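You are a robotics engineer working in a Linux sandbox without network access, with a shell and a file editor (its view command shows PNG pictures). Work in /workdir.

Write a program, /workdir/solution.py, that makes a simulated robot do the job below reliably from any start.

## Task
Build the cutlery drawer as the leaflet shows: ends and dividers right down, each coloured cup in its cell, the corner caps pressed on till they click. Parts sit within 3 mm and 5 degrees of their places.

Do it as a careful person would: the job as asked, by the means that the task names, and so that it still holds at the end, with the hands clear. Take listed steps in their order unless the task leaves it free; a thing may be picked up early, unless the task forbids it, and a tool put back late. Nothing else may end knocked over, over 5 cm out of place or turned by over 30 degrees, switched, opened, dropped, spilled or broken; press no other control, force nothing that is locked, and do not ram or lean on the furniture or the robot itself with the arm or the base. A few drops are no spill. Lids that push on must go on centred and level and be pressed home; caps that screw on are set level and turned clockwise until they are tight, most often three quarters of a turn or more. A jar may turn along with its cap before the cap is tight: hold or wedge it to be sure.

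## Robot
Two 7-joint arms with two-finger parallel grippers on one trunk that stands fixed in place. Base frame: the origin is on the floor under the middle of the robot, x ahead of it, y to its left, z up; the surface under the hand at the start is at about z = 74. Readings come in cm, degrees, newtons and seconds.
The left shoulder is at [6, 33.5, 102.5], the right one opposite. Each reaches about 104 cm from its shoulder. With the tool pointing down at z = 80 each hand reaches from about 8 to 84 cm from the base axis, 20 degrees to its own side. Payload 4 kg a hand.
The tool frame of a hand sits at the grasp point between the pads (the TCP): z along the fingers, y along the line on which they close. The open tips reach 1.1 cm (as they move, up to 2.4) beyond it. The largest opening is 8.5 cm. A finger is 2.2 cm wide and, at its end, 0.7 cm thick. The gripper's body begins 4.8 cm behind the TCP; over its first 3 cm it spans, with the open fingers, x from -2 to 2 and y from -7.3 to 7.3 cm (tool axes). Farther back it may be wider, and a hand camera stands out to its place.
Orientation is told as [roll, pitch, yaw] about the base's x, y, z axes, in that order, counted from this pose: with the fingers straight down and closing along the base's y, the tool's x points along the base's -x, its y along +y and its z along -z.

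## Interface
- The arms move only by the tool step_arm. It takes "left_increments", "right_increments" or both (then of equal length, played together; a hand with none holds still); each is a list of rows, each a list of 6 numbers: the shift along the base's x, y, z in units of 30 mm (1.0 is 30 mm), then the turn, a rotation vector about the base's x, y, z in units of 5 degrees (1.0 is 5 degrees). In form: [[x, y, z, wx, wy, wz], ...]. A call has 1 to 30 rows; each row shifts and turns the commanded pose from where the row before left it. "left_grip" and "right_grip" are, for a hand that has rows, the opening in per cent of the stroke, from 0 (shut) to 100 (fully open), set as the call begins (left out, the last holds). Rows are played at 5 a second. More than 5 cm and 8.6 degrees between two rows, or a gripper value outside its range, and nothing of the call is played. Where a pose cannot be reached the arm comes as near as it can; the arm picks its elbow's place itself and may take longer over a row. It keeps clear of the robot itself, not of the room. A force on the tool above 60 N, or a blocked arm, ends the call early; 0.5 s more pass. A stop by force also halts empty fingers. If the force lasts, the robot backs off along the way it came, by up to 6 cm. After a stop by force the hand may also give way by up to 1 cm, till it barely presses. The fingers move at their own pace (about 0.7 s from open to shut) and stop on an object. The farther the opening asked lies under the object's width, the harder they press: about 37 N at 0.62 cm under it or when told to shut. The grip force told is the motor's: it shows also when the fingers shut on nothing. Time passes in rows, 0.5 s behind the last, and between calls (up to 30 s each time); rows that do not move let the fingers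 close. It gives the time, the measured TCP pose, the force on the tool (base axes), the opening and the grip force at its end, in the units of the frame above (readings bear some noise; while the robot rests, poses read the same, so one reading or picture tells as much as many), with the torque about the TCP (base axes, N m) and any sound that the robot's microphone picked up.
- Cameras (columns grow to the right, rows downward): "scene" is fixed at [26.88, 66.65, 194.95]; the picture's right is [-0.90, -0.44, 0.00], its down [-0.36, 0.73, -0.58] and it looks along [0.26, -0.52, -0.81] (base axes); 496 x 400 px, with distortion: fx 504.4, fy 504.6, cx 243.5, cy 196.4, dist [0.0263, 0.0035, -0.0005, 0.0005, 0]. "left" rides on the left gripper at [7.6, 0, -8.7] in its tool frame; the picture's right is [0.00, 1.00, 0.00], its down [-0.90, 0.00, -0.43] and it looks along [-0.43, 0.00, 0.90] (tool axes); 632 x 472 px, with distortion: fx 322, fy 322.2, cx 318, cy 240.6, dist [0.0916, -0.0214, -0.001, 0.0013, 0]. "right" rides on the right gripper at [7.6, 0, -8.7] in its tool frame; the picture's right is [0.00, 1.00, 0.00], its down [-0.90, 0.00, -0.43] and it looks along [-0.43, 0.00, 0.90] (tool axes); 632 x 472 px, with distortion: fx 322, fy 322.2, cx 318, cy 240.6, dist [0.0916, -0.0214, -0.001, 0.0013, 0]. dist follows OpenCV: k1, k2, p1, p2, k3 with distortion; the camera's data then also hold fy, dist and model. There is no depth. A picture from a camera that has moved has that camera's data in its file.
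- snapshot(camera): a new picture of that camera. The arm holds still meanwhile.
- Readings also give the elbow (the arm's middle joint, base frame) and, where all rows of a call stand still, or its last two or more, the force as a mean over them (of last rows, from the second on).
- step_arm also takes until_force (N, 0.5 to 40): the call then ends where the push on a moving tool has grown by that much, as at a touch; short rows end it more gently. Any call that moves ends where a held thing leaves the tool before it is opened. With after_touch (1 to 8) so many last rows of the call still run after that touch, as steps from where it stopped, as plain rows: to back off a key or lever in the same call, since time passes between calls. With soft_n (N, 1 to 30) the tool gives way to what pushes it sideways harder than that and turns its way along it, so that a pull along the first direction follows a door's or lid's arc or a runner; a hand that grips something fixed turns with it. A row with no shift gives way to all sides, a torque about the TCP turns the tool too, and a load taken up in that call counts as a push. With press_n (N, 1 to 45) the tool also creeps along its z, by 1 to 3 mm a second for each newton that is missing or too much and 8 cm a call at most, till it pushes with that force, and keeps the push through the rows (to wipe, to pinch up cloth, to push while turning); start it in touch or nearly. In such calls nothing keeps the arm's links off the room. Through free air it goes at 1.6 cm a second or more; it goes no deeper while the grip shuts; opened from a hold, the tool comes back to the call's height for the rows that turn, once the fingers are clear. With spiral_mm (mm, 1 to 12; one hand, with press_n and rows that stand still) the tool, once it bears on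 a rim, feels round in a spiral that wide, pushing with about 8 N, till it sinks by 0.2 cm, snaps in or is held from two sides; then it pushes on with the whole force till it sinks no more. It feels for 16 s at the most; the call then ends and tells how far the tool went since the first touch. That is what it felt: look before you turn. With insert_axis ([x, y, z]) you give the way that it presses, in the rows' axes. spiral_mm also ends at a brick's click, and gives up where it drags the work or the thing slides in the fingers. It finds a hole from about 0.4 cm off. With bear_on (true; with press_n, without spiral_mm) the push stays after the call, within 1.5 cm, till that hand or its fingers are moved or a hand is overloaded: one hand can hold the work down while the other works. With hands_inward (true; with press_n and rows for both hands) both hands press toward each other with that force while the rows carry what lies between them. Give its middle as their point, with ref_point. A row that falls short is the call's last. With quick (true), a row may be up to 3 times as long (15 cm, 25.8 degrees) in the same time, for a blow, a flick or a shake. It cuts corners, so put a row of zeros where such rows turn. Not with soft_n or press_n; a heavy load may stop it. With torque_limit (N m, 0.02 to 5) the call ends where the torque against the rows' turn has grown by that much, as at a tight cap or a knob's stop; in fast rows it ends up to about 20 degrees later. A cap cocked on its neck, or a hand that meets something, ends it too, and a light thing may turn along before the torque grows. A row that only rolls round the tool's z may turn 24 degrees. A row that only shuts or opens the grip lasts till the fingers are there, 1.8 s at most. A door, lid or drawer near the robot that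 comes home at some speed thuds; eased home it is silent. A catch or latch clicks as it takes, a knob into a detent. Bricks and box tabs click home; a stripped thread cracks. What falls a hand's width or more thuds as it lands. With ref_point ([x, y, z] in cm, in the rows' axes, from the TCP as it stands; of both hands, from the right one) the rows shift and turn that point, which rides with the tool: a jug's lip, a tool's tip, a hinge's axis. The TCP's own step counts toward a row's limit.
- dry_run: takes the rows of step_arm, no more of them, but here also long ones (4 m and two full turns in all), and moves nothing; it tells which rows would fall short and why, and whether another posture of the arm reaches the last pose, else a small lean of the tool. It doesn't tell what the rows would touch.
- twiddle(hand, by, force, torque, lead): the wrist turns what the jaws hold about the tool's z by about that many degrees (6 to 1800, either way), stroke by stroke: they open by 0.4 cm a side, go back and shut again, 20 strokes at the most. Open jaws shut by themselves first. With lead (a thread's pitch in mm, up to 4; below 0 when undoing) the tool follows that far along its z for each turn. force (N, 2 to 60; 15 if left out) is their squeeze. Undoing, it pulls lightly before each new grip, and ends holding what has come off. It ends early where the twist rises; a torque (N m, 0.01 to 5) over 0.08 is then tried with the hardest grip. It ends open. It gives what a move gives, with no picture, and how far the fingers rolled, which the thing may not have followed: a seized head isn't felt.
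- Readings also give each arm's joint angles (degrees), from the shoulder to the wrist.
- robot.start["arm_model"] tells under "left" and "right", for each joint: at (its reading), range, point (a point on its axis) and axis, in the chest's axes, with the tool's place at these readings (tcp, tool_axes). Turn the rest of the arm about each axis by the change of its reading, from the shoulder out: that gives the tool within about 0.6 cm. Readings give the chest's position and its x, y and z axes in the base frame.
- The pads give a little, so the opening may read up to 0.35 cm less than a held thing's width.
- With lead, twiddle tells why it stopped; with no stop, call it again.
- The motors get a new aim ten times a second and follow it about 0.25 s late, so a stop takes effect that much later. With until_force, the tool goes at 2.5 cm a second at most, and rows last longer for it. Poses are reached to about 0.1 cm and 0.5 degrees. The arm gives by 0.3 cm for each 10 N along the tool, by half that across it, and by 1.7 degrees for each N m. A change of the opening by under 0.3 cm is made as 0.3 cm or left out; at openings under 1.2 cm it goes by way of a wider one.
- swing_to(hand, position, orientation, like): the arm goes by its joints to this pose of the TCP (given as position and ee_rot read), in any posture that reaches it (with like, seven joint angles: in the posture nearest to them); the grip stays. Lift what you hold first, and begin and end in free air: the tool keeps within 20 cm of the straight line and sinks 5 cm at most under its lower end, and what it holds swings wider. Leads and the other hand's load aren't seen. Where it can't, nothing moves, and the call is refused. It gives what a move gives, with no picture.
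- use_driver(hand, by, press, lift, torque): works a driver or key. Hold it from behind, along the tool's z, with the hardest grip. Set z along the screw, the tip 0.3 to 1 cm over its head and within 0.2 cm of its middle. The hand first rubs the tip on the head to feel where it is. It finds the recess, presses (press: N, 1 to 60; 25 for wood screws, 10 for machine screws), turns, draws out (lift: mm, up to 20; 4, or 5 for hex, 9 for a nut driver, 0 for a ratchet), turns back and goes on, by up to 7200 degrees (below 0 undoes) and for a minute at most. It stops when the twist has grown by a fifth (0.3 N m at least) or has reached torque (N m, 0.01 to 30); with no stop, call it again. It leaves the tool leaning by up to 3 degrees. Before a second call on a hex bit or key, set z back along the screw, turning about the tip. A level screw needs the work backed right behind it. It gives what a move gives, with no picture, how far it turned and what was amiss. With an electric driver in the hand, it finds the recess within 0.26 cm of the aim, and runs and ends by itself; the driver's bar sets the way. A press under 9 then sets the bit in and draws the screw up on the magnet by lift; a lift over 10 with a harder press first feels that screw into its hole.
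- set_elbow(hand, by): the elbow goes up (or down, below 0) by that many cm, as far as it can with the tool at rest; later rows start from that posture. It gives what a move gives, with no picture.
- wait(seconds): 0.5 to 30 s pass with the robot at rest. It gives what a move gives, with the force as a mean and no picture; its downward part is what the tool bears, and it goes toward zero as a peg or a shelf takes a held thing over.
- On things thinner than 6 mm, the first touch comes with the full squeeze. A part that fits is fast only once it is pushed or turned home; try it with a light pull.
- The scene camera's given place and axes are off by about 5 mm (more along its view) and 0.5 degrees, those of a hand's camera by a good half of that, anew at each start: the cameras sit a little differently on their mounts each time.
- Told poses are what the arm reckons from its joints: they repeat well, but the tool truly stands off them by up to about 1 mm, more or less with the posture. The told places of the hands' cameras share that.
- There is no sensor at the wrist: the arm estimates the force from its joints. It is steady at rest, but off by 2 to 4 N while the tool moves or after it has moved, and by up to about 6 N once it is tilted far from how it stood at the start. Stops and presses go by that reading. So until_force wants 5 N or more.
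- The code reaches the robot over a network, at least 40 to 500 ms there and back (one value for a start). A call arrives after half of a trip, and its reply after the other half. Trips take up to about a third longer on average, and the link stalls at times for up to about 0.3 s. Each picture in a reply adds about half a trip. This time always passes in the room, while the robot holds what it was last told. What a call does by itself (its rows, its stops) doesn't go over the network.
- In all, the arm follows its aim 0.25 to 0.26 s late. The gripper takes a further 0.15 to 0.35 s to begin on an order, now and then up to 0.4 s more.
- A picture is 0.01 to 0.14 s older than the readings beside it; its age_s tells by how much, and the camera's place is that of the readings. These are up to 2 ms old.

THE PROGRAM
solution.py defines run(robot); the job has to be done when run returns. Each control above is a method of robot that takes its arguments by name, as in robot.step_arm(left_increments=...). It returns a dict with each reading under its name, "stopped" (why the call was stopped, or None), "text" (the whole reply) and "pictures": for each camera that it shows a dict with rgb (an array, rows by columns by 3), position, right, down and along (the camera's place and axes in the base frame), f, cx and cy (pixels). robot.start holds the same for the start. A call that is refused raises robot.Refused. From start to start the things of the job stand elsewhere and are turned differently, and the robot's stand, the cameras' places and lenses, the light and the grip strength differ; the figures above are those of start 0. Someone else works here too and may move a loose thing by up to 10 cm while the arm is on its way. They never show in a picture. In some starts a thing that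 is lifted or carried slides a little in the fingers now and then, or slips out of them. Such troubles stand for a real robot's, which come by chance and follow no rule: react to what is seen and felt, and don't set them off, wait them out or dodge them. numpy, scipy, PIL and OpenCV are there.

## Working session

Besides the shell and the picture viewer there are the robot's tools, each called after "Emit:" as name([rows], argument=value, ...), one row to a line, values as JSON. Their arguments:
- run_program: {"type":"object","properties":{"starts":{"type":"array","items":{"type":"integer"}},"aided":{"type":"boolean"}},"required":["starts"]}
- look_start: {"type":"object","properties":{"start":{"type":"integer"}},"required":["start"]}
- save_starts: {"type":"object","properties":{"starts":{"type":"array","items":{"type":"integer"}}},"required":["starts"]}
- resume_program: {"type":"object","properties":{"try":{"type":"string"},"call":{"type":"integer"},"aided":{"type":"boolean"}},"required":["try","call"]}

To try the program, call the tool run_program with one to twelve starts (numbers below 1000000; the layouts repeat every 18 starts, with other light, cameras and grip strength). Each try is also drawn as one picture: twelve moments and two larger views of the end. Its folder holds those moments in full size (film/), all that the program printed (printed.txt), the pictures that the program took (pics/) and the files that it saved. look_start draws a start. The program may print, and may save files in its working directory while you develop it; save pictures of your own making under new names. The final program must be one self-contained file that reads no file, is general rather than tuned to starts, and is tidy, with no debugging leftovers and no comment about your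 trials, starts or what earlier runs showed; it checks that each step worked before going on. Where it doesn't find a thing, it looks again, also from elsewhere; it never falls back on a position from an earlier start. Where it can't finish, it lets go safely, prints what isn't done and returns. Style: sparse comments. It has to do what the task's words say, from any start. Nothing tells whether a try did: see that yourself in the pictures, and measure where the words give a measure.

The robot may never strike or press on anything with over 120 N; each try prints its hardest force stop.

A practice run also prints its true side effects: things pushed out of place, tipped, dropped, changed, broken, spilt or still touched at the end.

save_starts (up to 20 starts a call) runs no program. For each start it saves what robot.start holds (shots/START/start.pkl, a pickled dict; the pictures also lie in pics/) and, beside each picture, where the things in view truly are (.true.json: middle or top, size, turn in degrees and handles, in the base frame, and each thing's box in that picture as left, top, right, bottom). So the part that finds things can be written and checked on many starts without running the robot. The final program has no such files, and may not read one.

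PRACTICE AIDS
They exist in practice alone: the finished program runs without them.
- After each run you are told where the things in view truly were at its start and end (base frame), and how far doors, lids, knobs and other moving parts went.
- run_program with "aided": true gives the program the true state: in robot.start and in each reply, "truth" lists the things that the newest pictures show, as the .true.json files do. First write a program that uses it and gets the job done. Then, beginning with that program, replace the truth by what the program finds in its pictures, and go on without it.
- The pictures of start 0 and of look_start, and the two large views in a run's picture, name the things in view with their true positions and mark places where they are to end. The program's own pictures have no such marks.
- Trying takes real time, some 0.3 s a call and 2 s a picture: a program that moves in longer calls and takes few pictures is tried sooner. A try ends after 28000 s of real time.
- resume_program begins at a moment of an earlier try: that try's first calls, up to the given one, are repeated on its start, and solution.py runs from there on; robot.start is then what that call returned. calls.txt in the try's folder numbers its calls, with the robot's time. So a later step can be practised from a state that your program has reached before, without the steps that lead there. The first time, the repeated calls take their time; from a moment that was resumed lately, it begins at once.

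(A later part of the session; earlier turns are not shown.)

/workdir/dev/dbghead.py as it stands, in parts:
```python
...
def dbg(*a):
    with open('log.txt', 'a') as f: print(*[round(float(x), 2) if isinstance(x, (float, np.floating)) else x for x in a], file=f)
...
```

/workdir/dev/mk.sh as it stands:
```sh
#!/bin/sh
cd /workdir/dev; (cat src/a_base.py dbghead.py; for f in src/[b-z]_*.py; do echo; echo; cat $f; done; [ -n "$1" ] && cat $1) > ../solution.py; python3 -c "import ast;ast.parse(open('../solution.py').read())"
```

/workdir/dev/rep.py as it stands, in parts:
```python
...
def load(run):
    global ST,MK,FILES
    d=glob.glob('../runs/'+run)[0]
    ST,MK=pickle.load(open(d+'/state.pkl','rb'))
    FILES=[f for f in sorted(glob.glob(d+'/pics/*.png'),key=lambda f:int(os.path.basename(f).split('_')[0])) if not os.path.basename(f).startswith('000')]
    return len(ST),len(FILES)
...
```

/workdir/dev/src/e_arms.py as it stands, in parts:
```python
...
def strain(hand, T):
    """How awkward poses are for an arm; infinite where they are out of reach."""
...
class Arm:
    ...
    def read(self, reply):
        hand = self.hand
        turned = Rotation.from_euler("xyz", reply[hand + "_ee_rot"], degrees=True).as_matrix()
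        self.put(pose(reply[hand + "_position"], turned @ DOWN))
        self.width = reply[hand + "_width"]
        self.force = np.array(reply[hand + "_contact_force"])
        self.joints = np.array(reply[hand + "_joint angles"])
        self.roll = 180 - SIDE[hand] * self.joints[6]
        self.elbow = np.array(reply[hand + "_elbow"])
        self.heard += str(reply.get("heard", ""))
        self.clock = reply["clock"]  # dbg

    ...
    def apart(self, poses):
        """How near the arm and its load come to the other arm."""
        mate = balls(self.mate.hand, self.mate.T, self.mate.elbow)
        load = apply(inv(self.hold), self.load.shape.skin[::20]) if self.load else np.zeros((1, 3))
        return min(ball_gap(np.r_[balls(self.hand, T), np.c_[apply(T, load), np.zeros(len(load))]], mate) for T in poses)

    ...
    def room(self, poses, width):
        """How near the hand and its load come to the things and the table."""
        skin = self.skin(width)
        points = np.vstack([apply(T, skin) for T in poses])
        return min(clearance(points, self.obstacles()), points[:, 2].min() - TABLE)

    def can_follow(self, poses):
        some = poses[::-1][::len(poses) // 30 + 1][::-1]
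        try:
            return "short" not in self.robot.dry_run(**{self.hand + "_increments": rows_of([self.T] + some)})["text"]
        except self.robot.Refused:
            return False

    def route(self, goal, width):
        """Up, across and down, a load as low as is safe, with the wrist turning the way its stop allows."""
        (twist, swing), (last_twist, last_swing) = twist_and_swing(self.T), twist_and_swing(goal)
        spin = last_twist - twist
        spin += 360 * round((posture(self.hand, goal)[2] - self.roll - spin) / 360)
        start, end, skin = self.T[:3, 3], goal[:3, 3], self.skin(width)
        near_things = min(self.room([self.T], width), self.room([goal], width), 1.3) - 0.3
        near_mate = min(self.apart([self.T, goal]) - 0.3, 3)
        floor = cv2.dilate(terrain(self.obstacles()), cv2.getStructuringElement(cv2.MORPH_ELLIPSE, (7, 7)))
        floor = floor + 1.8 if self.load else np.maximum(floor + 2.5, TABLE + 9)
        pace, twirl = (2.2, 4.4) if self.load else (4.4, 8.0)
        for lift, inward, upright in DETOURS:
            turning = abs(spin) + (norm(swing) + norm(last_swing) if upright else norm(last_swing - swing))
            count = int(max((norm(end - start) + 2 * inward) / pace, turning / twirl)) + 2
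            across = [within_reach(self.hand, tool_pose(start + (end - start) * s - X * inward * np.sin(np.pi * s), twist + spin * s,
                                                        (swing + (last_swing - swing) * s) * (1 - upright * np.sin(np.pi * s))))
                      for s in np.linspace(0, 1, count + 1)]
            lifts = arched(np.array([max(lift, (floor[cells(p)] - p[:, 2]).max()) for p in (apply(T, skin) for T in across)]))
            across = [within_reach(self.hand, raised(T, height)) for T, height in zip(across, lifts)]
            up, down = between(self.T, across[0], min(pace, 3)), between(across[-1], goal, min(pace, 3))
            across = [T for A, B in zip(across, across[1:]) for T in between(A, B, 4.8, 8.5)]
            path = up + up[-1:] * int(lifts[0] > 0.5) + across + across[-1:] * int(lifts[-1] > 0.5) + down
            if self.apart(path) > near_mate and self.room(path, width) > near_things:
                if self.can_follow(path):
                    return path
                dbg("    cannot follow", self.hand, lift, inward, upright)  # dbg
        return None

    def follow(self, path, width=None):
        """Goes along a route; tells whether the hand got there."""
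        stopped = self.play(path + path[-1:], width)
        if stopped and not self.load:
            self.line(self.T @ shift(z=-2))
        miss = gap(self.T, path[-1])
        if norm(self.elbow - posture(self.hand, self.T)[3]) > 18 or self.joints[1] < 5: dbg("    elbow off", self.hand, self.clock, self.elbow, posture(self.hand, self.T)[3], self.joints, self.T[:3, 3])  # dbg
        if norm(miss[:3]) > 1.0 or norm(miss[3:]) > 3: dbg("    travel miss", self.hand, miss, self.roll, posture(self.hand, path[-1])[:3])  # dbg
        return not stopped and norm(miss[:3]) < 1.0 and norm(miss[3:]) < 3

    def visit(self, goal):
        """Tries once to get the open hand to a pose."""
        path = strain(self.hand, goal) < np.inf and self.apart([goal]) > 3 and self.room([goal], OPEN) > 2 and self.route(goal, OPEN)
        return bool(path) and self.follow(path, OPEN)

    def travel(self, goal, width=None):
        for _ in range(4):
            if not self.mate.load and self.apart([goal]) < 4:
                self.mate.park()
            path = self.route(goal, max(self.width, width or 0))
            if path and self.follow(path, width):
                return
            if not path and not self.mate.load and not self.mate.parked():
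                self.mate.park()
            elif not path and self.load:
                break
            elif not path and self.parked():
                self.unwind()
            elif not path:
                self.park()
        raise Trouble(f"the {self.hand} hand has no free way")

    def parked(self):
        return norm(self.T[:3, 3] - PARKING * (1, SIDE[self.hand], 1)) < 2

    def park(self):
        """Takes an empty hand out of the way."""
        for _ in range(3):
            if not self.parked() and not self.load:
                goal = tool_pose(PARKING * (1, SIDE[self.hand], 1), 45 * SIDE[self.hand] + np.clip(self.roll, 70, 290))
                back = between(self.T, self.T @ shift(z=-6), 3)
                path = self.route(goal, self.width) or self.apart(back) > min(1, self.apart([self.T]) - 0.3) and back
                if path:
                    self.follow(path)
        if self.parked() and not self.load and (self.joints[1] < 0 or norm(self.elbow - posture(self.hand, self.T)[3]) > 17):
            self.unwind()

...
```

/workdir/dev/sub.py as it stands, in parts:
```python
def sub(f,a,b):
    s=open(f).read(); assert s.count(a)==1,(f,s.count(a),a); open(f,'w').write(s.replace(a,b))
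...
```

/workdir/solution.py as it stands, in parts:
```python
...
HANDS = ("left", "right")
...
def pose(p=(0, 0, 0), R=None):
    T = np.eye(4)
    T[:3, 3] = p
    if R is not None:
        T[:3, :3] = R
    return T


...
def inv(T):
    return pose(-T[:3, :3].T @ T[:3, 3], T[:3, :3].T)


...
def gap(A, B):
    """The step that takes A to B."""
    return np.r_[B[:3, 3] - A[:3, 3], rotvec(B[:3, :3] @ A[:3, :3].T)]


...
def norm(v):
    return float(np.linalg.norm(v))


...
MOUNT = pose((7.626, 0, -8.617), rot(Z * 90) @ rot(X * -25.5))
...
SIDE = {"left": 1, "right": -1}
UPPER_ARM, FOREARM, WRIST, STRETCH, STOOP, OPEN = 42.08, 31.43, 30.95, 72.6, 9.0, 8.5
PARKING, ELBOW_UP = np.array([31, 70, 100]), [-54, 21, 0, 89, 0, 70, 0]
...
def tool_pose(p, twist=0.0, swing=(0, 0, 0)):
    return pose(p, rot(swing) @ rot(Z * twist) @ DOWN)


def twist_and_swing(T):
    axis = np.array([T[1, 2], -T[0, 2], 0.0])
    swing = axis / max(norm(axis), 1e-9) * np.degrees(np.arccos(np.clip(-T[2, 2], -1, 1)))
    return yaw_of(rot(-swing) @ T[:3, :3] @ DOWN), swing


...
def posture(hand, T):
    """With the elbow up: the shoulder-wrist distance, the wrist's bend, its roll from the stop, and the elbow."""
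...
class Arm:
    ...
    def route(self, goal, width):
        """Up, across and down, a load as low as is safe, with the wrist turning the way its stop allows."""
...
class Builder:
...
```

```bash
cd /workdir/runs/045_start78 && sed -n 140,215p log.txt | cut -c1-200
```

```text
   seen 83 shell [67.95  4.19 74.01] -89.49 0.89
   in hand 0.95 [-0.   -0.   -0.   -0.03 -0.01  0.03] [ 0.03  0.01 -0.04  0.02  0.01  0.  ] [67.94  4.19 74.01]
   at 7.47 7.45 0.13 [ 0.04  0.01 -7.46  0.04  0.17  0.26]
   in hand 0.9 [ 0.    0.01  0.03  0.1  -0.05  0.09] [ 0.03  0.03 -0.03  0.01  0.01 -0.02] [67.95  4.19 74.  ]
   at 5.97 5.7 0.15 [-0.04 -0.14 -5.83 -0.41  0.1   0.02]
   in hand 0.94 [-0.04 -0.1  -0.01 -1.25  0.49 -0.19] [ 0.04  0.04 -0.05  0.01 -0.02 -0.03] [67.97  4.19 74.  ]
   at 3.95 2.82 0.1 [-0.01 -0.09 -3.39  1.75 -0.82 -0.04]
   in hand 0.91 [ 0.03  0.14  0.01  1.39 -0.31 -0.06] [ 0.04  0.01 -0.06  0.04 -0.   -0.01] [67.96  4.17 74.  ]
   at 5.16 3.92 0.23 [-0.04 -0.21 -4.54 -1.92  0.52 -0.1 ]
   seen 91 shell [67.98  4.15 73.99] -89.53 0.89
   in hand 0.9 [ 0.04  0.31  0.04  3.55 -0.51  0.26] [ 0.05  0.02 -0.05 -0.   -0.   -0.03] [67.98  4.15 73.99]
   at 7.28 5.16 0.23 [ 0.01 -0.19 -6.22 -3.3   0.67 -0.12]
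   seen 93 shell [67.95  4.17 74.  ] -89.49 0.89
   in hand 0.95 [-0.01  0.06 -0.48  0.72  0.01  0.02] [ 0.04  0.03 -0.04  0.01  0.02  0.01] [67.95  4.17 74.  ]
   at 7.66 7.41 0.1 [ 0.08 -0.07 -7.54 -0.39 -0.36 -0.  ]
   in hand 0.94 [-0.02 -0.09  0.04 -1.31  0.25 -0.05] [ 0.05  0.03 -0.04 -0.01 -0.01 -0.03] [67.98  4.16 74.  ]
   at 6.21 5.52 0.09 [-0.05 -0.04 -5.86  1.07 -0.12 -0.09]
    left 464.9 stopped in row 12 (left hand): force  [-0.9 -1.5  3.4] 0.59
   in hand 0.9 [-0.06 -0.59  0.03 -6.97  0.64  0.04] [ 0.06  0.03 -0.06  0.   -0.01  0.01] [67.97  4.15 73.98]
   at 6.24 1.91 0.26 [-0.03  0.14 -4.07  6.77 -0.78 -0.07]
   seen 99 shell [67.97  4.11 74.  ] -89.53 0.89
   in hand 0.95 [ 0.04 -0.04 -0.02 -0.19 -0.44 -0.07] [ 0.06  0.01 -0.04 -0.01  0.01 -0.03] [67.97  4.11 74.  ]
   at 7.2 7.01 0.11 [-0.04  0.07 -7.11  0.28  0.51 -0.13]
   in hand 0.94 [-0.04 -0.03  0.01 -0.44  0.5  -0.14] [ 0.06  0.04 -0.02 -0.02  0.03 -0.  ] [67.96  4.14 74.01]
   at 6.09 5.72 0.11 [-0.07 -0.08 -5.91  0.57 -0.45 -0.01]
    left 478.6 stopped in row 11 (left hand): force  [-1.1  1.8  2.3] 0.59
   in hand 0.93 [-0.05 -0.55 -0.02 -6.38  0.51  0.05] [ 0.07  0.02 -0.06  0.01 -0.01  0.  ] [68.    4.08 73.99]
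   at 6.09 2.25 0.18 [-0.04  0.08 -4.17  6.   -0.5  -0.06]
   seen 105 shell [67.99  4.06 73.98] -89.51 0.9
   in hand 0.95 [ 0.06 -0.03 -0.01 -0.3  -0.67 -0.13] [ 0.07  0.02 -0.05 -0.02  0.02 -0.01] [67.99  4.06 73.98]
   at 7.04 6.79 0.11 [-0.05  0.07 -6.91  0.37  0.8   0.1 ]
   seen 107 shell [67.97  4.06 74.  ] -89.53 0.89
   in hand 0.95 [ 0.02  0.02 -0.01  0.02 -0.18  0.05] [ 0.05  0.01 -0.04  0.    0.02 -0.01] [67.97  4.07 74.  ]
   at 7.46 7.41 0.05 [ 0.04 -0.03 -7.43  0.07  0.25 -0.  ]
   in hand 0.89 [ 0.02 -0.01  0.01  0.11 -0.2   0.04] [ 0.04  0.02 -0.04 -0.01 -0.01 -0.03] [67.98  4.07 74.  ]
   at 6.08 5.67 0.08 [-0.03  0.06 -5.88 -0.64  0.06  0.05]
   in hand 0.94 [-0.04  0.55  0.16  6.72  0.36  0.14] [ 0.02  0.03 -0.04 -0.01 -0.03 -0.04] [67.97  4.09 74.01]
   at 6.09 2.23 0.17 [ 0.   -0.06 -4.16 -6.03 -0.05  0.07]
   in hand 0.91 [ 0.05  0.11 -0.01  1.41 -0.58 -0.05] [ 0.03  0.09 -0.02 -0.18 -0.03 -0.08] [67.94  4.1  74.01]
   at 6.35 5.49 0.43 [-0.04 -0.42 -5.92 -1.35  0.24  0.16]
   in hand 0.9 [-0.04  0.34  0.15  6.89  0.52 -0.17] [ 0.05 -0.16 -0.03 -0.07  0.01 -0.07] [67.97  4.15 73.99]
   at 6.37 2.02 0.39 [-0.01 -0.26 -4.19 -6.8  -0.26  0.15]
   seen 117 shell [67.92  4.75 74.  ] -89.29 0.9
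   in hand 0.92 [ 0.04  0.35  0.06  1.27 -0.54  0.17] [ 0.05  0.04 -0.03 -0.03  0.01 -0.05] [67.92  4.75 74.  ]
   at 7.07 5.8 0.52 [-0.11 -0.45 -6.44 -1.98  0.04 -0.37]
   seen 119 shell [67.91  4.75 73.99] -89.27 0.89
   in hand 0.92 [ 0.01  0.02 -0.06 -0.05 -0.1   0.06] [ 0.03  0.03 -0.02 -0.03 -0.02 -0.03] [67.91  4.75 73.99]
   at 8.09 7.89 0.05 [ 0.01 -0.04 -7.99  0.32  0.19  0.05]
   seen 121 shell [67.91  4.74 74.01] -89.29 0.88
   in hand 0.96 [ 0.02  0.   -0.01 -0.   -0.17 -0.01] [ 0.04  0.03 -0.02 -0.04  0.02 -0.04] [67.91  4.74 74.  ]
   at 7.55 7.43 0.04 [-0.02 -0.03 -7.49 -0.19  0.33  0.01]
   in hand 0.93 [-0.02 -0.01  0.01  0.08  0.16  0.01] [ 0.04  0.04 -0.04 -0.02  0.   -0.06] [67.91  4.75 73.99]
   at 5.93 5.69 0.12 [ 0.01  0.12 -5.81  0.38 -0.27  0.02]
   in hand 0.94 [ 0.01  0.01  0.01  0.2  -0.08  0.02] [ 0.03  0.02 -0.02 -0.01 -0.03 -0.02] [67.91  4.76 74.01]
   at 3.33 3.06 0.13 [ 0.04  0.11 -3.2  -0.41 -0.13  0.07]
   in hand 0.78 [ 0.01  0.03  0.01  0.23 -0.22  0.08] [ 0.04  0.02 -0.04  0.03 -0.03  0.02] [67.9   4.81 74.02]
   at 1.67 1.55 0.16 [ 0.    0.15 -1.61  0.17  0.24  0.12]
!! the long divider does not go in
== 5 a long divider clock 538.3 cpu 172
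 plan a long divider 1.56 left seat 0.6 [71.1   4.85 74.82]
   seen 129 shell [67.83  4.97 74.  ] -89.13 0.9
   in hand 0.76 [ 0.01 -0.17 -0.04 -1.37 -0.02 -0.08] [ 0.    0.03  0.    0.    0.01 -0.  ] [67.83  4.97 74.  ]
   at 8.65 8.04 0.13 [-0.05 -0.03 -8.35  0.96  0.02  0.22]
   seen 131 shell [67.85  4.97 73.99] -89.16 0.91
   in hand 0.79 [ 0.04 -0.01  0.01 -0.01 -0.4   0.02] [ 0.03  0.02 -0.01  0.02  0.01 -0.03] [67.85  4.97 73.99]
   at 7.6 7.5 0.21 [-0.09  0.06 -7.55  0.15  0.39 -0.32]
   seen 133 shell [67.86  4.98 74.01] -89.17 0.9
   in hand 0.78 [ 0.    0.   -0.02  0.01 -0.04 -0.  ] [ 0.02  0.02  0.    0.04 -0.   -0.03] [67.86  4.98 74.01]
   at 7.54 7.46 0.13 [ 0.06  0.06 -7.5   0.13 -0.09  0.17]
   in hand 0.76 [ 0.03  0.03  0.01 -0.05 -0.37  0.1 ] [ 0.04  0.01 -0.01  0.05  0.01  0.  ] [67.85  4.97 74.  ]
   at 5.85 5.65 0.08 [-0.02 -0.07 -5.75 -0.31  0.45  0.04]
   in hand 0.83 [-0.04 -0.03 -0.01 -0.1   0.47  0.01] [ 0.04  0.01 -0.04 -0.   -0.01 -0.01] [67.86  4.93 73.99]
   at 3.18 3.03 0.03 [ 0.01  0.02 -3.11  0.23 -0.65  0.05]
   in hand 0.9 [-0.    0.01  0.02 -0.02 -0.07  0.08] [ 0.02  0.02 -0.04  0.03 -0.04 -0.02] [67.86  4.96 74.01]
   at 1.68 1.51 0.04 [ 0.03  0.02 -1.6   0.25 -0.1  -0.02]
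   in hand 0.91 [ 0.02  0.    0.02 -0.19 -0.06 -0.1 ] [ 0.01  0.   -0.01  0.01 -0.01  0.01] [67.83  4.96 74.02]
```

```bash
cd /workdir/runs/045_start82 && sed -n 600,700p log.txt | grep -v "cannot follow" | cut -c1-330; grep review log.txt; grep review ../045_start77/log.txt
```

```text
   seen 152 corner cap [49.76 20.15 73.67] -113.34 0.83
   seen 153 corner cap [49.75 20.14 73.67] -113.29 0.77
   round [-0.01 -0.04  0.01  0.11  0.06 -0.11]
   gripped 2.08 2.1
   seen 155 shell [67.6  -2.03 73.98] 85.16 0.95
   in hand 0.71 [ 0.03 -0.01  0.11 -0.07 -0.09 -0.  ] [-0.14  0.16  0.02 -0.06 -0.    0.11] [67.6  -2.03 73.99]
   at 2.92 2.92 0.07 [-0.02 -0.06 -2.92 -0.03  0.16 -0.06]
   seen 157 shell [67.58 -2.02 74.  ] 85.14 0.95
   in hand 0.75 [-0.02  0.   -0.06 -0.01 -0.16  0.  ] [-0.15  0.16  0.02 -0.06 -0.    0.11] [67.59 -2.03 73.99]
   at 1.35 1.35 0.03 [-0.03  0.02 -1.35 -0.05  0.33 -0.06]
    left 1089.5 stopped in row 13 (left hand): force  [-1.5 -1.   0.2] 2.08
   cap at (np.float64(0.021523215858081812), np.float64(0.021523215858081812), np.float64(0.07087522195565538))
   seen 159 shell [67.65 -2.12 73.98] 85.11 0.96
   inspect corner cap 0.9 0.02 0.01 [-0.   -0.    0.02 -0.16 -0.27  0.  ]
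   seen 160 shell [67.61 -2.06 73.98] 85.14 0.9
    left 1109.8 stopped in row 12 (left hand): force  [-0.1  0.3 -0.9] 0.0
   touched [ 0.02 -0.03 -0.06] [-0.1  0.3 -0.9]
   pressed 15 [ 0.17 -0.02 -0.14] [-4.7  1.5 15.4]
   slant [ 0.19 -0.19]
    left 1118.7 stopped in row 13 (left hand): force  [-2.6 -0.5  0.3] 0.0
   touched [ 0.1  -0.01 -0.06] [-2.6 -0.5  0.3]
   pressed 24 [ 0.19 -0.04 -0.22] [-13.9   3.2  23.5]
   pressed 31 [ 0.19 -0.03 -0.24] [-16.8   3.3  31.3]
   pressed 38 [ 0.22 -0.03 -0.26] [-20.7   4.5  38. ]
    left 1128.5 stopped in row 8 (left hand): the arm was blocked (hand on something outside); the commanded pose is now the measured one snap [-5.3 -0.1  2.8] 0.0
    elbow off right 1149.2 [ 46.21 -42.19 110.69] [ 38.31 -26.11 128.42] [ -11.1   79.6  -96.7   57.5 -127.2  -59.     5.9] [70.14  4.68 98.36]
   seen 162 shell [67.68 -2.07 74.02] 84.89 0.95
   inspect corner cap 0.79 0.05 0.01 [-0.01 -0.    0.05  0.22  0.63  0.01]
== 15 a corner cap clock 1149.2 cpu 306
 plan a corner cap 0.0 right seat 2.1 [ 55.93 -19.68  81.62]
    elbow off right 1165.0 [ 37.49 -56.79 117.1 ] [ 28.6  -31.69 137.95] [ -35.3   70.5  -93.2   93.7 -109.4  -91.5   71.1] [ 53.57 -29.66  87.72]
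   seen 163 corner cap [ 53.62 -29.6   74.  ] 130.12 0.91
   seen 164 corner cap [ 53.53 -29.64  74.  ] 130.12 0.95
   round [ 0.05 -0.03 -0.02 -0.18 -0.41 -0.18]
   gripped 2.08 2.1
!! the right hand has no free way
== 16 a corner cap clock 1177.0 cpu 309
 plan a corner cap 0.0 right seat 2.1 [ 55.93 -19.68  81.62]
    elbow off right 1185.5 [ 41.5  -47.4  119.81] [ 30.9  -26.51 135.69] [ -20.4   66.5  -83.1   85.2 -113.7  -85.8   22.6] [ 55.99 -19.67  87.03]
   seen 166 shell [67.72 -2.07 73.9 ] 84.86 0.92
   in hand 0.88 [ 0.    0.04 -0.18 -0.33 -0.5  -0.  ] [ 0.03 -0.17 -0.1   0.09 -0.02 -0.  ] [67.72 -2.07 73.89]
   at 2.82 2.82 0.06 [-0.05 -0.02 -2.82  0.76  0.69 -0.22]
   seen 168 shell [67.73 -2.06 73.93] 84.8 0.92
   in hand 0.86 [ 0.   -0.03  0.05 -0.22  0.13  0.  ] [ 0.04 -0.17 -0.06  0.12 -0.03 -0.04] [67.73 -2.06 73.92]
   at 1.4 1.4 0.06 [-0.02  0.06 -1.4   0.38 -0.08  0.02]
    right 1205.7 stopped in row 13 (right hand): force  [ 0.9 -1.   2.4] 2.08
   cap at (np.float64(0.08948940639704972), np.float64(0.08948940639704972), np.float64(0.04844086531254064))
   seen 170 shell [67.7  -2.02 73.96] 84.83 0.94
   inspect corner cap 0.91 0.05 0.01 [-0.    0.01  0.05 -0.39  0.17  0.  ]
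    elbow off right 1216.8 [ 40.51 -46.89 122.08] [ 28.76 -27.1  137.31] [ -20.3   63.   -86.5   81.3 -116.9  -91.    29.3] [ 55.9  -19.61  92.23]
   seen 171 shell [67.72 -2.08 73.96] 84.84 0.98
    right 1224.3 stopped in row 10 (right hand): force  [ 0.8 -1.6  2.5] 0.0
   touched [0.02 0.   0.01] [ 0.8 -1.6  2.5]
    right 1226.7 None snap [-3.9 -4.4 23.5] 0.0
   pressed 24 [ 0.04 -0.03 -0.11] [-3.9 -4.4 23.5]
    elbow off right 1242.4 [ 39.8  -44.92 124.48] [ 25.54 -27.05 139.21] [ -17.5   59.2  -93.2   75.6 -111.3 -103.3  160.7] [ 57.08 -21.23  99.94]
   seen 173 shell [67.68 -2.09 73.88] 84.87 0.94
   inspect corner cap 0.75 0.1 0.02 [-0.02  0.01  0.1   0.17  0.36 -0.02]
== 17 a corner cap clock 1242.4 cpu 328
 plan a corner cap 1.23 right seat 2.1 [ 76.08 -21.51  81.67]
    unwound left [-59.9  21.5  -5.3  88.8   2.   70.1   9.2]
    elbow off right 1272.1 [ 32.61 -57.21 124.38] [ 26.33 -32.59 139.33] [ -40.6   59.5  -82.6  101.6 -127.7  -74.1   65.6] [ 47.17 -27.33  87.75]
   seen 174 corner cap [ 46.98 -27.06  73.99] 119.69 0.94
   seen 175 corner cap [ 46.96 -27.07  73.99] 120.08 0.94
   round [ 0.03 -0.08 -0.03  0.09  0.05  0.08]
   gripped 2.08 2.1
   seen 177 shell [67.66 -2.18 74.03] 84.77 0.97
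   in hand 0.95 [ 0.02  0.01 -0.07 -0.88  0.03 -0.  ] [ 0.06 -0.28  0.08  0.16  0.04 -0.14] [67.66 -2.17 74.04]
   at 2.44 2.44 0.16 [-0.06 -0.15 -2.44  1.16 -0.06 -0.25]
   seen 179 shell [67.67 -2.14 74.04] 84.74 0.96
   in hand 0.94 [-0.01 -0.02 -0.01 -0.32 -0.46  0.  ] [ 0.08 -0.25  0.08  0.18  0.05 -0.15] [67.67 -2.13 74.05]
   at 1.23 1.23 0.01 [ 0.01 -0.   -1.23  0.47  0.46 -0.32]
    right 1308.9 stopped in row 14 (right hand): force  [ 1.8 -0.5  4.5] 2.08
   cap at (np.float64(-0.07487741615524612), np.float64(-0.07487741615524612), np.float64(0.0971993057197867))
   seen 181 shell [67.62 -2.07 74.  ] 84.83 0.96
   inspect corner cap 0.86 0.02 0.01 [ 0.01  0.01  0.02 -0.18 -0.13 -0.  ]
   seen 182 shell [67.66 -2.16 73.98] 84.82 0.98
    right 1327.5 stopped in row 13 (right hand): force  [1.2 0.8 3.7] 0.0
   touched [ 0.05  0.02 -0.06] [1.2 0.8 3.7]
   pressed 15 [ 0.07  0.02 -0.11] [-2.7 -0.1 14.3]
   review the back [87.94  0.94]
   review the front [25.33  0.89]
   review a cross divider [67.1  0.9]
   review a cross divider [75.69  0.93]
   review a long divider [109.8   0.9]
   review a long divider [136.9    0.99]
   review the teal cup [46.16  0.93]
   review the yellow cup [28.34  0.7 ]
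   review the red cup [13.56  0.6 ]
   review a corner cap [24.27  0.79]
   review a corner cap [29.56  0.87]
   review a corner cap [0. 0.]
   review a corner cap [2.4  0.55]
   review the back [85.36  0.92]
   review the front [23.18  0.85]
   review a cross divider [28.99  0.65]
   review a cross divider [45.9   0.86]
   review a long divider [125.09   0.97]
   review a long divider [130.99   0.97]
   review the teal cup [13.2   0.61]
   review the yellow cup [30.58  0.68]
   review the red cup [40.95  0.77]
   review a corner cap [28.36  0.85]
   review a corner cap [21.95  0.77]
   review a corner cap [0. 0.]
   review a corner cap [4.58 0.63]
```

```bash
cd /workdir/runs/045_start82 && ls; grep -n "" calls.txt | awk -F'[ :]+' '{print}' | sed -n 185,235p | cut -c1-200
```

```text
calls.txt
film
film.png
log.txt
pics
printed.txt
solution.py
state.pkl
185:185 407.0 s dry_run
186:186 415.5 s step_arm
187:187 415.7 s snapshot
188:188 416.0 s snapshot
189:189 420.6 s step_arm
190:190 420.9 s snapshot
191:191 421.2 s snapshot
192:192 426.6 s step_arm
193:193 426.8 s snapshot
194:194 427.1 s snapshot
195:195 431.7 s step_arm
196:196 431.9 s snapshot
197:197 432.2 s snapshot
198:198 436.3 s step_arm
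199:199 436.5 s snapshot
200:200 436.9 s snapshot
201:201 440.9 s step_arm
202:202 441.1 s snapshot
203:203 441.5 s snapshot
204:204 445.0 s step_arm
205:205 447.6 s step_arm
206:206 447.8 s snapshot
207:207 448.2 s snapshot
208:208 453.1 s dry_run
209:209 458.5 s step_arm
210:210 458.7 s dry_run
211:211 465.4 s step_arm
212:212 470.4 s step_arm
213:213 470.6 s dry_run
214:214 470.8 s dry_run
215:215 471.1 s dry_run
216:216 471.3 s dry_run
217:217 471.5 s dry_run
218:218 471.7 s dry_run
219:219 471.9 s dry_run
220:220 472.1 s dry_run
221:221 472.3 s dry_run
222:222 472.6 s dry_run
223:223 472.8 s dry_run
224:224 473.0 s dry_run
225:225 473.2 s dry_run
226:226 473.4 s dry_run
227:227 473.7 s dry_run
228:228 473.9 s dry_run
229:229 474.1 s dry_run
230:230 474.3 s dry_run
231:231 474.6 s dry_run
232:232 474.8 s dry_run
233:233 475.0 s dry_run
234:234 475.2 s dry_run
235:235 475.4 s dry_run
```

```bash
cd /workdir/runs && python3 - <<'E'
import glob,re
for d in sorted(glob.glob('03[1-9]*')+glob.glob('045*')):
    try: L=open(d+'/log.txt').read().split('\n')
    except: continue
    eo=[l for l in L if 'elbow off' in l]
    fl=[l for l in eo if float(re.findall(r'\[([^\]]*)\]',l)[2].split()[5])<0]
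    if eo: print(d,len(eo),len(fl), re.sub(r'\s+',' ',(fl or eo)[0])[:170])
E
```

```text
034_start74 54 0  elbow off right 4.7 [ 2.29 -58.01 136.12] [ 14.29 -45.6 141.94] [ 78.5 -37.7 105.7 90.8 36.9 79.7 88.4] [ 30.93 -70.02 100.02]
034_start75 4 0  elbow off left 1182.7 [ 1.9 -8.12 94.3 ] [ 10.79 12.66 138.75] [ 98. 100.8 152. 94.4 -102. 106.9 -158.9] [ 37.65 -18.77 99.6 ]
036_start74 1 0  elbow off right 4.7 [ 2.19 -58.31 135.92] [ 14.36 -45.82 141.86] [ 78.5 -38.3 105.3 90.4 37.1 80.3 88.5] [ 30.92 -70.05 100.01]
037_start37 7 1  elbow off left 1329.8 [ 27.28 53.48 132.5 ] [ 28.45 35.97 138.01] [ -42.4 45.3 -51.7 121.8 -40. -24.6 -110.2] [62.73 32.88 87.44]
037_start40 1 0  elbow off left 728.3 [ 23.39 6.39 130.09] [ 26.54 26.31 138.52] [ 58.6 48.2 73. 93.4 -33.8 62.4 -49.1] [55.51 26.27 92.11]
037_start43 1 0  elbow off right 117.5 [ 34.68 -42.9 131.69] [ 25.18 -26.13 139.22] [-17.4 46.9 -65.9 96.9 55.3 65.2 103.4] [ 53.23 -18.07 89.61]
038_start0 1 0  elbow off right 742.6 [ 41.91 -39.31 123.58] [ 34.87 -22.94 131.24] [ -8.6 60.6 -55.1 85.6 -4.6 43.5 42.6] [48.69 6.99 89.34]
038_start2 13 0  elbow off right 532.7 [ 32.39 -44.38 133.19] [ 22.3 -28.52 140.97] [-21.3 43.9 -77.9 77.3 44.8 89.5 128.6] [ 53.06 -19.65 103.3 ]
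039_start0 43 43  elbow off left 254.8 [ 43.39 21.21 117.92] [ 11.43 19.19 141.7 ] [ 19.4 69.4 -97.2 127.1 -60.5 -105.6 -175.4] [38.59 -9.18 96.77]
045_start77 4 0  elbow off left 409.8 [ 1.99 -8.51 96.49] [ 8.42 23.23 143.23] [ 97.9 97.9 158.6 113.5 -75.8 116.1 -142.2] [ 34.15 0.02 100.93]
045_start79 1 0  elbow off right 121.0 [ 35.27 -44.12 130.61] [ 25.26 -26.3 139.22] [-19. 49. -69.3 96.9 57.8 67.7 101.9] [ 53.28 -18.5 89.6 ]
045_start80 1 0  elbow off right 130.9 [ 30.91 -49.89 131.9 ] [ 23.86 -30.09 140.45] [-32.3 46.5 -70.6 105.8 67.3 57.1 112.7] [ 56.07 -26.22 89.67]
045_start82 25 25  elbow off right 470.4 [ 46.3 -27.01 113.2 ] [ 27.95 -14.86 133.18] [ 10.3 76. -97.1 71.3 -98.3 -117.3 175.3] [50.04 -5.24 90.21]
```

```bash
cd /workdir/dev && python3 - <<'E'
import pickle
s=pickle.load(open('../shots/0/start.pkl','rb')) if __import__('os').path.exists('../shots/0/start.pkl') else None
import glob
if s is None: s=pickle.load(open(glob.glob('../shots/*/start.pkl')[0],'rb'))
m=s['arm_model']
for h in m:
    print(h)
    for k,v in m[h].items() if isinstance(m[h],dict) else enumerate(m[h]): print('  ',k,v)
E
cat res.py; cat b_one.py; cat sub.py
```

```text
left
   at [1.38, 33.5, -36.66, 76.71, 19.9, 76.22, 141.83]
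   range [[-175.0, 175.0], [-126.0, 126.0], [-175.0, 175.0], [2.0, 145.0], [-175.0, 175.0], [-117.0, 117.0], [-175.0, 175.0]]
   point [[6.0, 33.0, -12.84], [6.01, 33.54, 0.0], [17.64, 33.89, 17.54], [28.92, 33.11, 35.3], [44.5, 20.11, 30.52], [52.58, 13.74, 27.98], [52.56, 13.75, 11.24]]
   axis [[0.0, 0.0, -1.0], [0.0242, 0.9997, 0.0], [0.5518, -0.0133, 0.8339], [0.5172, 0.7899, -0.3296], [0.7636, -0.5998, -0.2393], [0.6179, 0.7863, 0.0009], [-0.0002, 0.0014, -1.0]]
   slides [False, False, False, False, False, False, False]
   tcp [52.56, 13.77, -2.97]
   tool_axes [[-1.0, -0.0001, 0.0002], [-0.0001, 1.0, 0.0014], [-0.0002, 0.0014, -1.0]]
right
   at [-42.22, 31.68, -68.01, 88.68, 29.49, 79.67, 151.71]
   range [[-175.0, 175.0], [-126.0, 126.0], [-175.0, 175.0], [2.0, 145.0], [-175.0, 175.0], [-117.0, 117.0], [-175.0, 175.0]]
   point [[6.0, -33.0, -12.84], [5.64, -33.4, 0.0], [13.39, -41.29, 17.9], [21.36, -48.2, 36.12], [39.24, -38.01, 32.74], [48.42, -33.07, 30.87], [48.43, -33.0, 14.12]]
   axis [[0.0, 0.0, 1.0], [0.6719, 0.7406, 0.0], [-0.3889, 0.3528, -0.851], [-0.3329, 0.8075, 0.4869], [-0.8678, -0.4644, 0.1769], [-0.4714, 0.8819, 0.0027], [-0.0009, -0.0035, 1.0]]
   slides [False, False, False, False, False, False, False]
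   tcp [48.44, -32.95, -0.08]
   tool_axes [[-1.0, 0.0028, -0.0009], [0.0028, 1.0, 0.0035], [0.0009, 0.0035, -1.0]]
# usage: res.py body.py RUN:VIEWINDEX ...  -> builds ../solution.py that resumes at those snapshots; prints the call numbers
import sys,pickle,base64,os,glob,numpy as np
body=sys.argv[1]; blobs=[]
for arg in sys.argv[2:]:
    run,i=arg.split(':'); i=int(i)
    ST,MK=pickle.load(open(f'../runs/{run}/state.pkl','rb'))
    calls=[l.split() for l in open(f'../runs/{run}/calls.txt')]
    call=[c for c in calls if c[-1]=='snapshot'][i]
    cams={}
    for s in ST[:i+40]:
        if s['hand'] not in cams or s is ST[i] or s['hand']!=ST[i]['hand']: cams[s['hand']]=(s['error'],s['tone'])
    mark=[m for m in MK if m['clock']<=float(call[1])][-1]
    blobs.append(dict(s=ST[i],cams=cams,spots=mark['spots'],step=mark['step'],clock=float(call[1]))); print(run,'call',call,'step',mark['step'])
blob=base64.b64encode(pickle.dumps(blobs)).decode()
open('tail_res.py','w').write(f'''

def restore(robot):
    import base64
    d=min(pickle.loads(base64.b64decode("{blob}")),key=lambda d:abs(d['clock']-robot.start['clock']))
    b=Builder(robot); s=d['s']
    for f in s['things']:
        t=Thing(f['name'],f['kind'],f['T'],paint=f['paint']); t.lost=bool(f['lost']); t.seat=f['seat']; b.things.append(t)
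        if f['rider']: b.things[0].riders.append(t)
    b.shell=b.things[0]; b.table=d['spots']; b.steps=steps_of(CUPS); b.at=d['step']
    for a in b.arms:
        a.camera.error,a.camera.table_tone=d['cams'][a.hand]
        a.look()
        if a.hand==s['hand'] and s['load'] is not None:
            t=b.things[s['load']]; g=min(grasps(t.kind),key=lambda g:norm(gap(g.T,s['hold'])/(1,1,1,10,10,10))); a.take(t,g); a.hold=s['hold']; a.squeezed=a.width
    for st in b.steps[:b.at]:
        c=[t for t in b.shell.riders if t.paint==st.paint]
        if c: st.part=min(c,key=lambda t:norm(t.seat[:3,3]-st.seat[:3,3])); st.done=st.clicked=True; st.seat=st.part.seat
    return b
'''+open(body).read())
os.system('./mk.sh tail_res.py')

def run(robot):
    global TRIES
    TRIES = 5
    b = restore(robot)
    print(b.carry_out(b.steps[b.at])); b.withdraw()
def sub(f,a,b):
    s=open(f).read(); assert s.count(a)==1,(f,s.count(a),a); open(f,'w').write(s.replace(a,b))
def between_marks(f,a,z,b):
    s=open(f).read(); i=s.index(a); j=s.index(z,i) if z else len(s); open(f,'w').write(s[:i]+b+s[j:])
A,B,C,D,E,F,G=['src/'+n+'.py' for n in 'a_base b_shapes c_fit d_find e_arms f_plan g_job'.split()]
```

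```bash
cd /workdir/dev && cat > bend.py <<'E'
import sys,glob,json,pickle,numpy as np
sys.path.insert(0,'..')
from solution import *
def tools(run):
    out=[]
    for f in sorted(glob.glob(f'../runs/{run}/pics/*.json')):
        if 'true' in f or 'scene' in f: continue
        j=json.load(open(f)); 
        axes=Rotation.from_matrix(np.stack([j[k] for k in ("right","down","along")],1)).as_matrix()
        out.append((f.split('/')[-1], 'left' if 'left' in f.split('/')[-1] else 'right', pose(j['position'],axes)@inv(MOUNT)))
    return out
allb=[]
for run in sorted(glob.glob('../runs/045*')+glob.glob('../runs/037*')+glob.glob('../runs/03[1-4]*')):
    run=run.split('/')[-1]
    last={}
    for n,h,T in tools(run):
        if h in last and norm(gap(last[h],T))<1: continue
        last[h]=T
        l,b,r,e=posture(h,T); allb.append(b)
        if b<24 : print(run,n,np.round([l,b,r]),T[:3,3])
print(np.percentile(allb,[0.1,1,2,5,10,50]),len(allb))
E
python3 bend.py | tail -70
```

```text
032_start62 078_right.json [ 43.  19. 340.] [ 56.37 -26.64  83.3 ]
032_start62 081_right.json [ 42.  15. 335.] [ 56.47 -26.57  80.78]
032_start63 049_right.json [ 53.  24. 217.] [ 71.67 -30.63  84.61]
032_start64 133_left.json [ 51.  21. 177.] [69.32 27.5  87.04]
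033_start70 062_right.json [ 42.  17. 331.] [ 55.95 -32.23  82.42]
034_start68 049_right.json [ 54.  24. 145.] [ 72.   -29.3   84.51]
034_start74 488_left.json [50. 20. 75.] [74.77 23.97 89.32]
034_start74 490_left.json [50. 21. 56.] [74.73 23.98 84.38]
037_start37 689_left.json [ 36.  23. 200.] [62.7  32.91 87.41]
037_start44 118_right.json [ 43.  21. 342.] [ 56.21 -26.62  83.78]
037_start44 121_right.json [ 42.  17. 339.] [ 56.19 -26.55  81.28]
045_start80 083_right.json [ 43.  19. 341.] [ 56.26 -26.47  83.29]
045_start80 086_right.json [ 42.  15. 337.] [ 56.18 -26.4   80.76]
045_start82 096_left.json [ 51.  22. 177.] [69.34 27.45 86.99]
[19.65 30.21 32.71 37.92 43.88 65.14] 5323
```

```bash
cd /workdir/dev && cat > /tmp/x.py <<'E'
import sys,glob,json,pickle,numpy as np
sys.path.insert(0,'/workdir')
from solution import *
exec(open('bend.py').read().split('allb=')[0])
last={}
for n,h,T in tools('045_start82'):
    if h in last and norm(gap(last[h],T))<1: continue
    last[h]=T
    if h=='right':
        l,b,r,e=posture(h,T); print(n,np.round([l,b,r]),T[:3,3],T[:3,2],np.round(twist_and_swing(T)[0]))
E
python3 /tmp/x.py
```

```text
000_right.json [ 52.  76. 354.] [ 45.94 -29.21 105.15] [ 0.  0. -1.] -0.0
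030_right.json [ 66.  92. 317.] [ 55.79  -9.82 111.59] [ 0.11 -0.02 -0.99] -15.0
033_right.json [ 60.  87. 286.] [ 53.28 -32.9  108.52] [-0.01  0.03 -1.  ] -75.0
037_right.json [ 52.  54. 174.] [ 57.73 -29.49 108.32] [ 0.4   0.   -0.92] -180.0
041_right.json [61. 90. 40.] [ 42.07  -1.23 101.03] [-0.01 -0.27 -0.96] 90.0
044_right.json [ 68. 100.  77.] [ 60.04 -19.19 111.88] [ 0.    0.08 -1.  ] 90.0
048_right.json [57. 86. 80.] [ 49.96 -36.05 109.14] [-0.   -0.3  -0.95] 90.0
055_right.json [ 52.  38. 164.] [ 63.79 -31.28  90.96] [ 0.31 -0.04 -0.95] 173.0
057_right.json [ 50.  29. 162.] [ 63.57 -31.19  84.57] [ 0.31 -0.04 -0.95] 173.0
068_right.json [ 72.  78. 126.] [62.65 17.29 89.58] [ 0.31 -0.03 -0.95] 175.0
071_right.json [ 71.  75. 125.] [62.98 17.15 88.33] [ 0.31 -0.01 -0.95] 175.0
075_right.json [ 71.  72. 125.] [62.93 17.15 86.62] [ 0.31 -0.01 -0.95] 175.0
078_right.json [ 70.  67. 124.] [62.93 17.16 83.33] [ 0.31 -0.01 -0.95] 175.0
082_right.json [ 70.  64. 122.] [62.91 17.2  80.78] [ 0.31 -0.01 -0.95] 175.0
087_right.json [ 71.  76. 126.] [62.91 17.21 89.39] [ 0.31 -0.01 -0.95] 175.0
108_right.json [ 62.  82. 155.] [ 65.83 -34.02  96.52] [ 0.14  0.74 -0.66] 118.0
133_right.json [ 54.  41. 200.] [ 65.53 -44.38  90.34] [ 0.31  0.01 -0.95] -177.0
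135_right.json [ 52.  31. 203.] [ 65.36 -44.48  83.81] [ 0.31  0.01 -0.95] -177.0
146_right.json [ 70.  70. 133.] [68.5   9.56 88.47] [ 0.31 -0.02 -0.95] 176.0
149_right.json [ 70.  69. 131.] [68.62  9.83 87.02] [ 0.31 -0.02 -0.95] 175.0
152_right.json [ 70.  66. 131.] [68.56  9.69 85.36] [ 0.31 -0.02 -0.95] 175.0
156_right.json [ 69.  62. 130.] [68.55  9.72 82.03] [ 0.31 -0.02 -0.95] 175.0
159_right.json [ 69.  60. 129.] [68.56  9.77 79.55] [ 0.31 -0.02 -0.95] 175.0
164_right.json [ 70.  70. 132.] [68.54  9.82 88.18] [ 0.31 -0.02 -0.95] 175.0
170_right.json [ 58.  54. 190.] [ 65.49 -40.01  90.24] [ 0.16  0.01 -0.99] -177.0
172_right.json [ 56.  45. 192.] [ 65.28 -39.93  83.78] [ 0.16  0.01 -0.99] -176.0
182_right.json [ 70.  77. 142.] [68.04  3.29 88.4 ] [ 0.15 -0.02 -0.99] 176.0
185_right.json [ 70.  74. 140.] [68.16  3.35 87.04] [ 0.16 -0.01 -0.99] 175.0
188_right.json [ 69.  71. 140.] [68.09  3.33 85.24] [ 0.16 -0.   -0.99] 175.0
191_right.json [ 69.  67. 140.] [68.17  3.37 82.18] [ 0.16 -0.01 -0.99] 175.0
195_right.json [ 69.  64. 139.] [68.09  3.41 79.52] [ 0.16 -0.01 -0.99] 175.0
200_right.json [ 70.  74. 141.] [68.12  3.49 88.05] [ 0.16  0.   -0.99] 175.0
221_right.json [ 31.  41. 141.] [51.62 -1.9  97.25] [ 0.81  0.33 -0.48] -32.0
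438_right.json [61. 79. 42.] [50.17 -5.44 90.32] [-0.01 -0.31 -0.95] 86.0
440_right.json [59. 71. 40.] [50.19 -5.32 83.77] [-0.02 -0.3  -0.95] 86.0
506_right.json [57. 74. 68.] [ 50.32 -11.22 103.02] [ 0.01  0.11 -0.99] 90.0
538_right.json [45. 42. 32.] [ 48.56 -11.67 100.41] [ 0.27  0.28 -0.92] 45.0
541_right.json [ 59.  80. 251.] [ 41.12   3.66 100.41] [ 0.27 -0.27 -0.92] -45.0
561_right.json [ 59.  81. 306.] [ 50.17  -4.46 111.57] [ 0.52 -0.32 -0.79] 7.0
612_right.json [ 49.  67. 284.] [ 41.81   6.35 104.54] [ 0.81 -0.12 -0.58] 33.0
658_right.json [ 62.  65. 287.] [ 56.46   7.03 102.83] [ 0.41 -0.01 -0.91] -19.0
688_right.json [ 53.  39. 240.] [56.65  5.02 97.02] [ 0.59  0.05 -0.81] -43.0
721_right.json [ 45.  41. 172.] [46.3  17.29 98.74] [ 0.81  0.33 -0.48] -32.0
757_right.json [ 67.  69. 119.] [65.65 10.59 97.33] [-0.04  0.68 -0.73] 126.0
818_right.json [ 58.  43. 246.] [60.72  8.33 96.97] [ 0.59  0.04 -0.81] -43.0
850_right.json [64. 62. 60.] [70.13  4.66 98.35] [ 0.1   0.78 -0.62] 47.0
855_right.json [ 50.  52. 126.] [ 53.63 -29.68  87.75] [ 0.01  0.   -1.  ] 130.0
857_right.json [ 48.  40. 125.] [ 53.65 -29.62  78.88] [ 0. -0. -1.] 130.0
880_right.json [54. 56. 69.] [ 56.02 -19.69  87.09] [ 0.   -0.01 -1.  ] 85.0
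883_right.json [54. 54. 70.] [ 56.01 -19.76  85.63] [-0.01  0.   -1.  ] 85.0
889_right.json [56. 65. 70.] [ 55.98 -19.72  93.33] [-0.    0.02 -1.  ] 85.0
892_right.json [56. 63. 74.] [ 55.94 -19.61  92.26] [ 0. -0. -1.] 90.0
905_right.json [ 58.  71. 200.] [ 57.11 -21.22  99.94] [ 0.09 -0.12 -0.99] -139.0
912_right.json [ 46.  53. 123.] [ 47.2  -27.37  87.75] [-0.08  0.14 -0.99] 119.0
914_right.json [ 44.  39. 127.] [ 47.15 -27.3   79.05] [-0.07  0.14 -0.99] 119.0
922_right.json [66. 63. 82.] [ 75.57 -21.74  87.03] [ 0.17  0.14 -0.98] 86.0
926_right.json [66. 61. 84.] [ 75.52 -21.89  85.79] [ 0.17  0.16 -0.97] 86.0
932_right.json [68. 72. 81.] [ 75.52 -21.9   93.41] [ 0.17  0.16 -0.97] 85.0
935_right.json [68. 69. 96.] [ 76.12 -21.58  92.27] [ 0.2   0.06 -0.98] 105.0
952_right.json [ 59.  47. 100.] [ 71.29 -21.78  99.87] [ 0.42  0.08 -0.9 ] 111.0
```

```bash
cd /workdir/dev && cat > /tmp/x.py <<'E'
import sys,glob,json,pickle,numpy as np
sys.path.insert(0,'/workdir')
from solution import *
exec(open('bend.py').read().split('allb=')[0])
class R:
    def __init__(s): s.start=pickle.load(open(glob.glob('../shots/*/start.pkl')[0],'rb'))
    def dry_run(s,**k): return {'text':''}
def trial(h,A,B):
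    b=Builder(R()); a=b.arms[HANDS.index(h)]; m=a.mate
    m.T=tool_pose(PARKING*(1,SIDE[m.hand],1),180); m.elbow=posture(m.hand,m.T)[3]
    a.T=A; a.roll=posture(h,A)[2]
    p=a.route(B,OPEN)
    if p is None: return None
    l,bd,r,e=posture(h,np.array(p)); return bd,r
for run in sorted(glob.glob('../runs/045*')+glob.glob('../runs/037*')+glob.glob('../runs/039*')):
  run=run.split('/')[-1]
  last={}
  for n,h,T in tools(run):
    if h in last and norm(gap(last[h],T))<12: continue
    last[h]=T
    A=tool_pose(PARKING*(1,SIDE[h],1),45*SIDE[h]+180)
    x=trial(h,A,T)
    if x and x[0].min()<28: print(run,n,np.round([x[0].min(),x[0][-1]]),T[:3,2],T[:3,3])
E
python3 /tmp/x.py
```

```text
037_start37 299_left.json [25. 35.] [ 0.73 -0.08 -0.68] [48.41  3.12 99.98]
037_start37 544_left.json [13. 32.] [ 0.71 -0.34 -0.61] [ 43.7  -13.56  95.39]
037_start37 659_right.json [19. 50.] [ 0.8   0.12 -0.59] [61.1 31.7 87.2]
037_start37 689_left.json [17. 23.] [ 0.69 -0.14 -0.71] [62.7  32.91 87.41]
037_start39 219_left.json [20. 27.] [ 0.68 -0.19 -0.71] [48.31 -2.22 97.78]
037_start39 258_left.json [15. 31.] [ 0.78 -0.22 -0.58] [ 50.3   -1.44 100.65]
037_start40 274_left.json [17. 33.] [ 0.78 -0.22 -0.58] [ 49.19  -4.28 100.86]
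037_start44 472_left.json [26. 49.] [ 0.85 -0.11 -0.52] [ 51.44 -15.63 100.23]
037_start44 532_left.json [21. 42.] [ 0.72 -0.34 -0.61] [ 32.91 -18.15  95.51]
037_start44 618_left.json [24. 51.] [ 0.68 -0.19 -0.71] [ 41.99 -34.76  87.34]
039_start0 168_left.json [ 7. 34.] [ 0.69 -0.43 -0.58] [38.46 -9.15 96.74]
045_start77 580_left.json [21. 47.] [ 0.72 -0.34 -0.6 ] [ 27.32 -14.38  95.32]
045_start78 521_left.json [16. 32.] [ 0.85 -0.11 -0.52] [ 63.09  -2.11 101.93]
045_start80 299_left.json [28. 36.] [ 0.68 -0.19 -0.71] [ 52.09 -14.35  99.61]
045_start81 472_right.json [11. 42.] [ 0.81  0.33 -0.48] [45.78 15.24 97.05]
045_start82 221_right.json [ 6. 41.] [ 0.81  0.33 -0.48] [51.62 -1.9  97.25]
045_start82 721_right.json [14. 41.] [ 0.81  0.33 -0.48] [46.3  17.29 98.74]
045_start82 904_left.json [12. 33.] [ 0.71 -0.34 -0.61] [ 42.32 -11.62  95.28]
045_start82 951_left.json [19. 39.] [ 0.85 -0.11 -0.51] [ 61.02 -10.32 100.04]
```

```bash
cd /workdir/dev && python3 - <<'E'
exec(open('sub.py').read())
sub(E,"""        self.roll = 180 - SIDE[hand] * self.joints[6]
""","""        self.roll, self.flipped = 180 - SIDE[hand] * self.joints[6], self.joints[5] < 0
""")
sub(E,"""    def route(self, goal, width):
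""","""    def route(self, goal, width, least_bend=0):
""")
sub(E,"""        spin += 360 * round((posture(self.hand, goal)[2] - self.roll - spin) / 360)
""","""        spin += 360 * round(((posture(self.hand, goal)[2] + 180 * self.flipped) % 360 - self.roll - spin) / 360)
""")
sub(E,"""            if self.apart(path) > near_mate and self.room(path, width) > near_things:
                if self.can_follow(path):
""","""            if posture(self.hand, np.array(path))[1].min() < least_bend:
                continue
            if self.apart(path) > near_mate and self.room(path, width) > near_things:
                if self.can_follow(path):
""")
sub(E,'''        """Tries once to get the open hand to a pose."""
        path = strain(self.hand, goal) < np.inf and self.apart([goal]) > 3 and self.room([goal], OPEN) > 2 and self.route(goal, OPEN)
''','''        """Tries once to get the open hand to a pose, without straightening the wrist, which may flip it."""
        if self.flipped:
            self.park()
        free = strain(self.hand, goal) < np.inf and self.apart([goal]) > 3 and self.room([goal], OPEN) > 2
        path = free and self.route(goal, OPEN, min(17, posture(self.hand, self.T)[1] - 3))
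''')
sub(E,"""        for _ in range(4):
            if not self.mate.load and self.apart([goal]) < 4:
""","""        for _ in range(4):
            if self.flipped:
                self.park()
            if not self.mate.load and self.apart([goal]) < 4:
""")
sub(E,"""45 * SIDE[self.hand] + np.clip(self.roll, 70, 290))
""","""45 * SIDE[self.hand] + np.clip(self.roll, 70, 290) + 180 * self.flipped)
""")
sub(E,"""        if self.parked() and not self.load and (self.joints[1] < 0 or norm(self.elbow - posture(self.hand, self.T)[3]) > 17):
""","""        twisted = self.flipped or self.joints[1] < 0 or norm(self.elbow - posture(self.hand, self.T)[3]) > 17
        if twisted and self.parked() and not self.load:
""")
sub(E,"""> 18 or self.joints[1] < 5: dbg(""","""> 18 or self.joints[1] < 5 or self.flipped: dbg(""")
E
grep -n "== 4\|== 5 " ../runs/045_start82/log.txt; python3 res.py b_one.py 045_start82:83
```

```text
99:== 4 a long divider clock 359.0 cpu 111
121:== 5 a long divider clock 447.6 cpu 133
045_start82 call ['207', '448.2', 's', 'snapshot'] step 5
```

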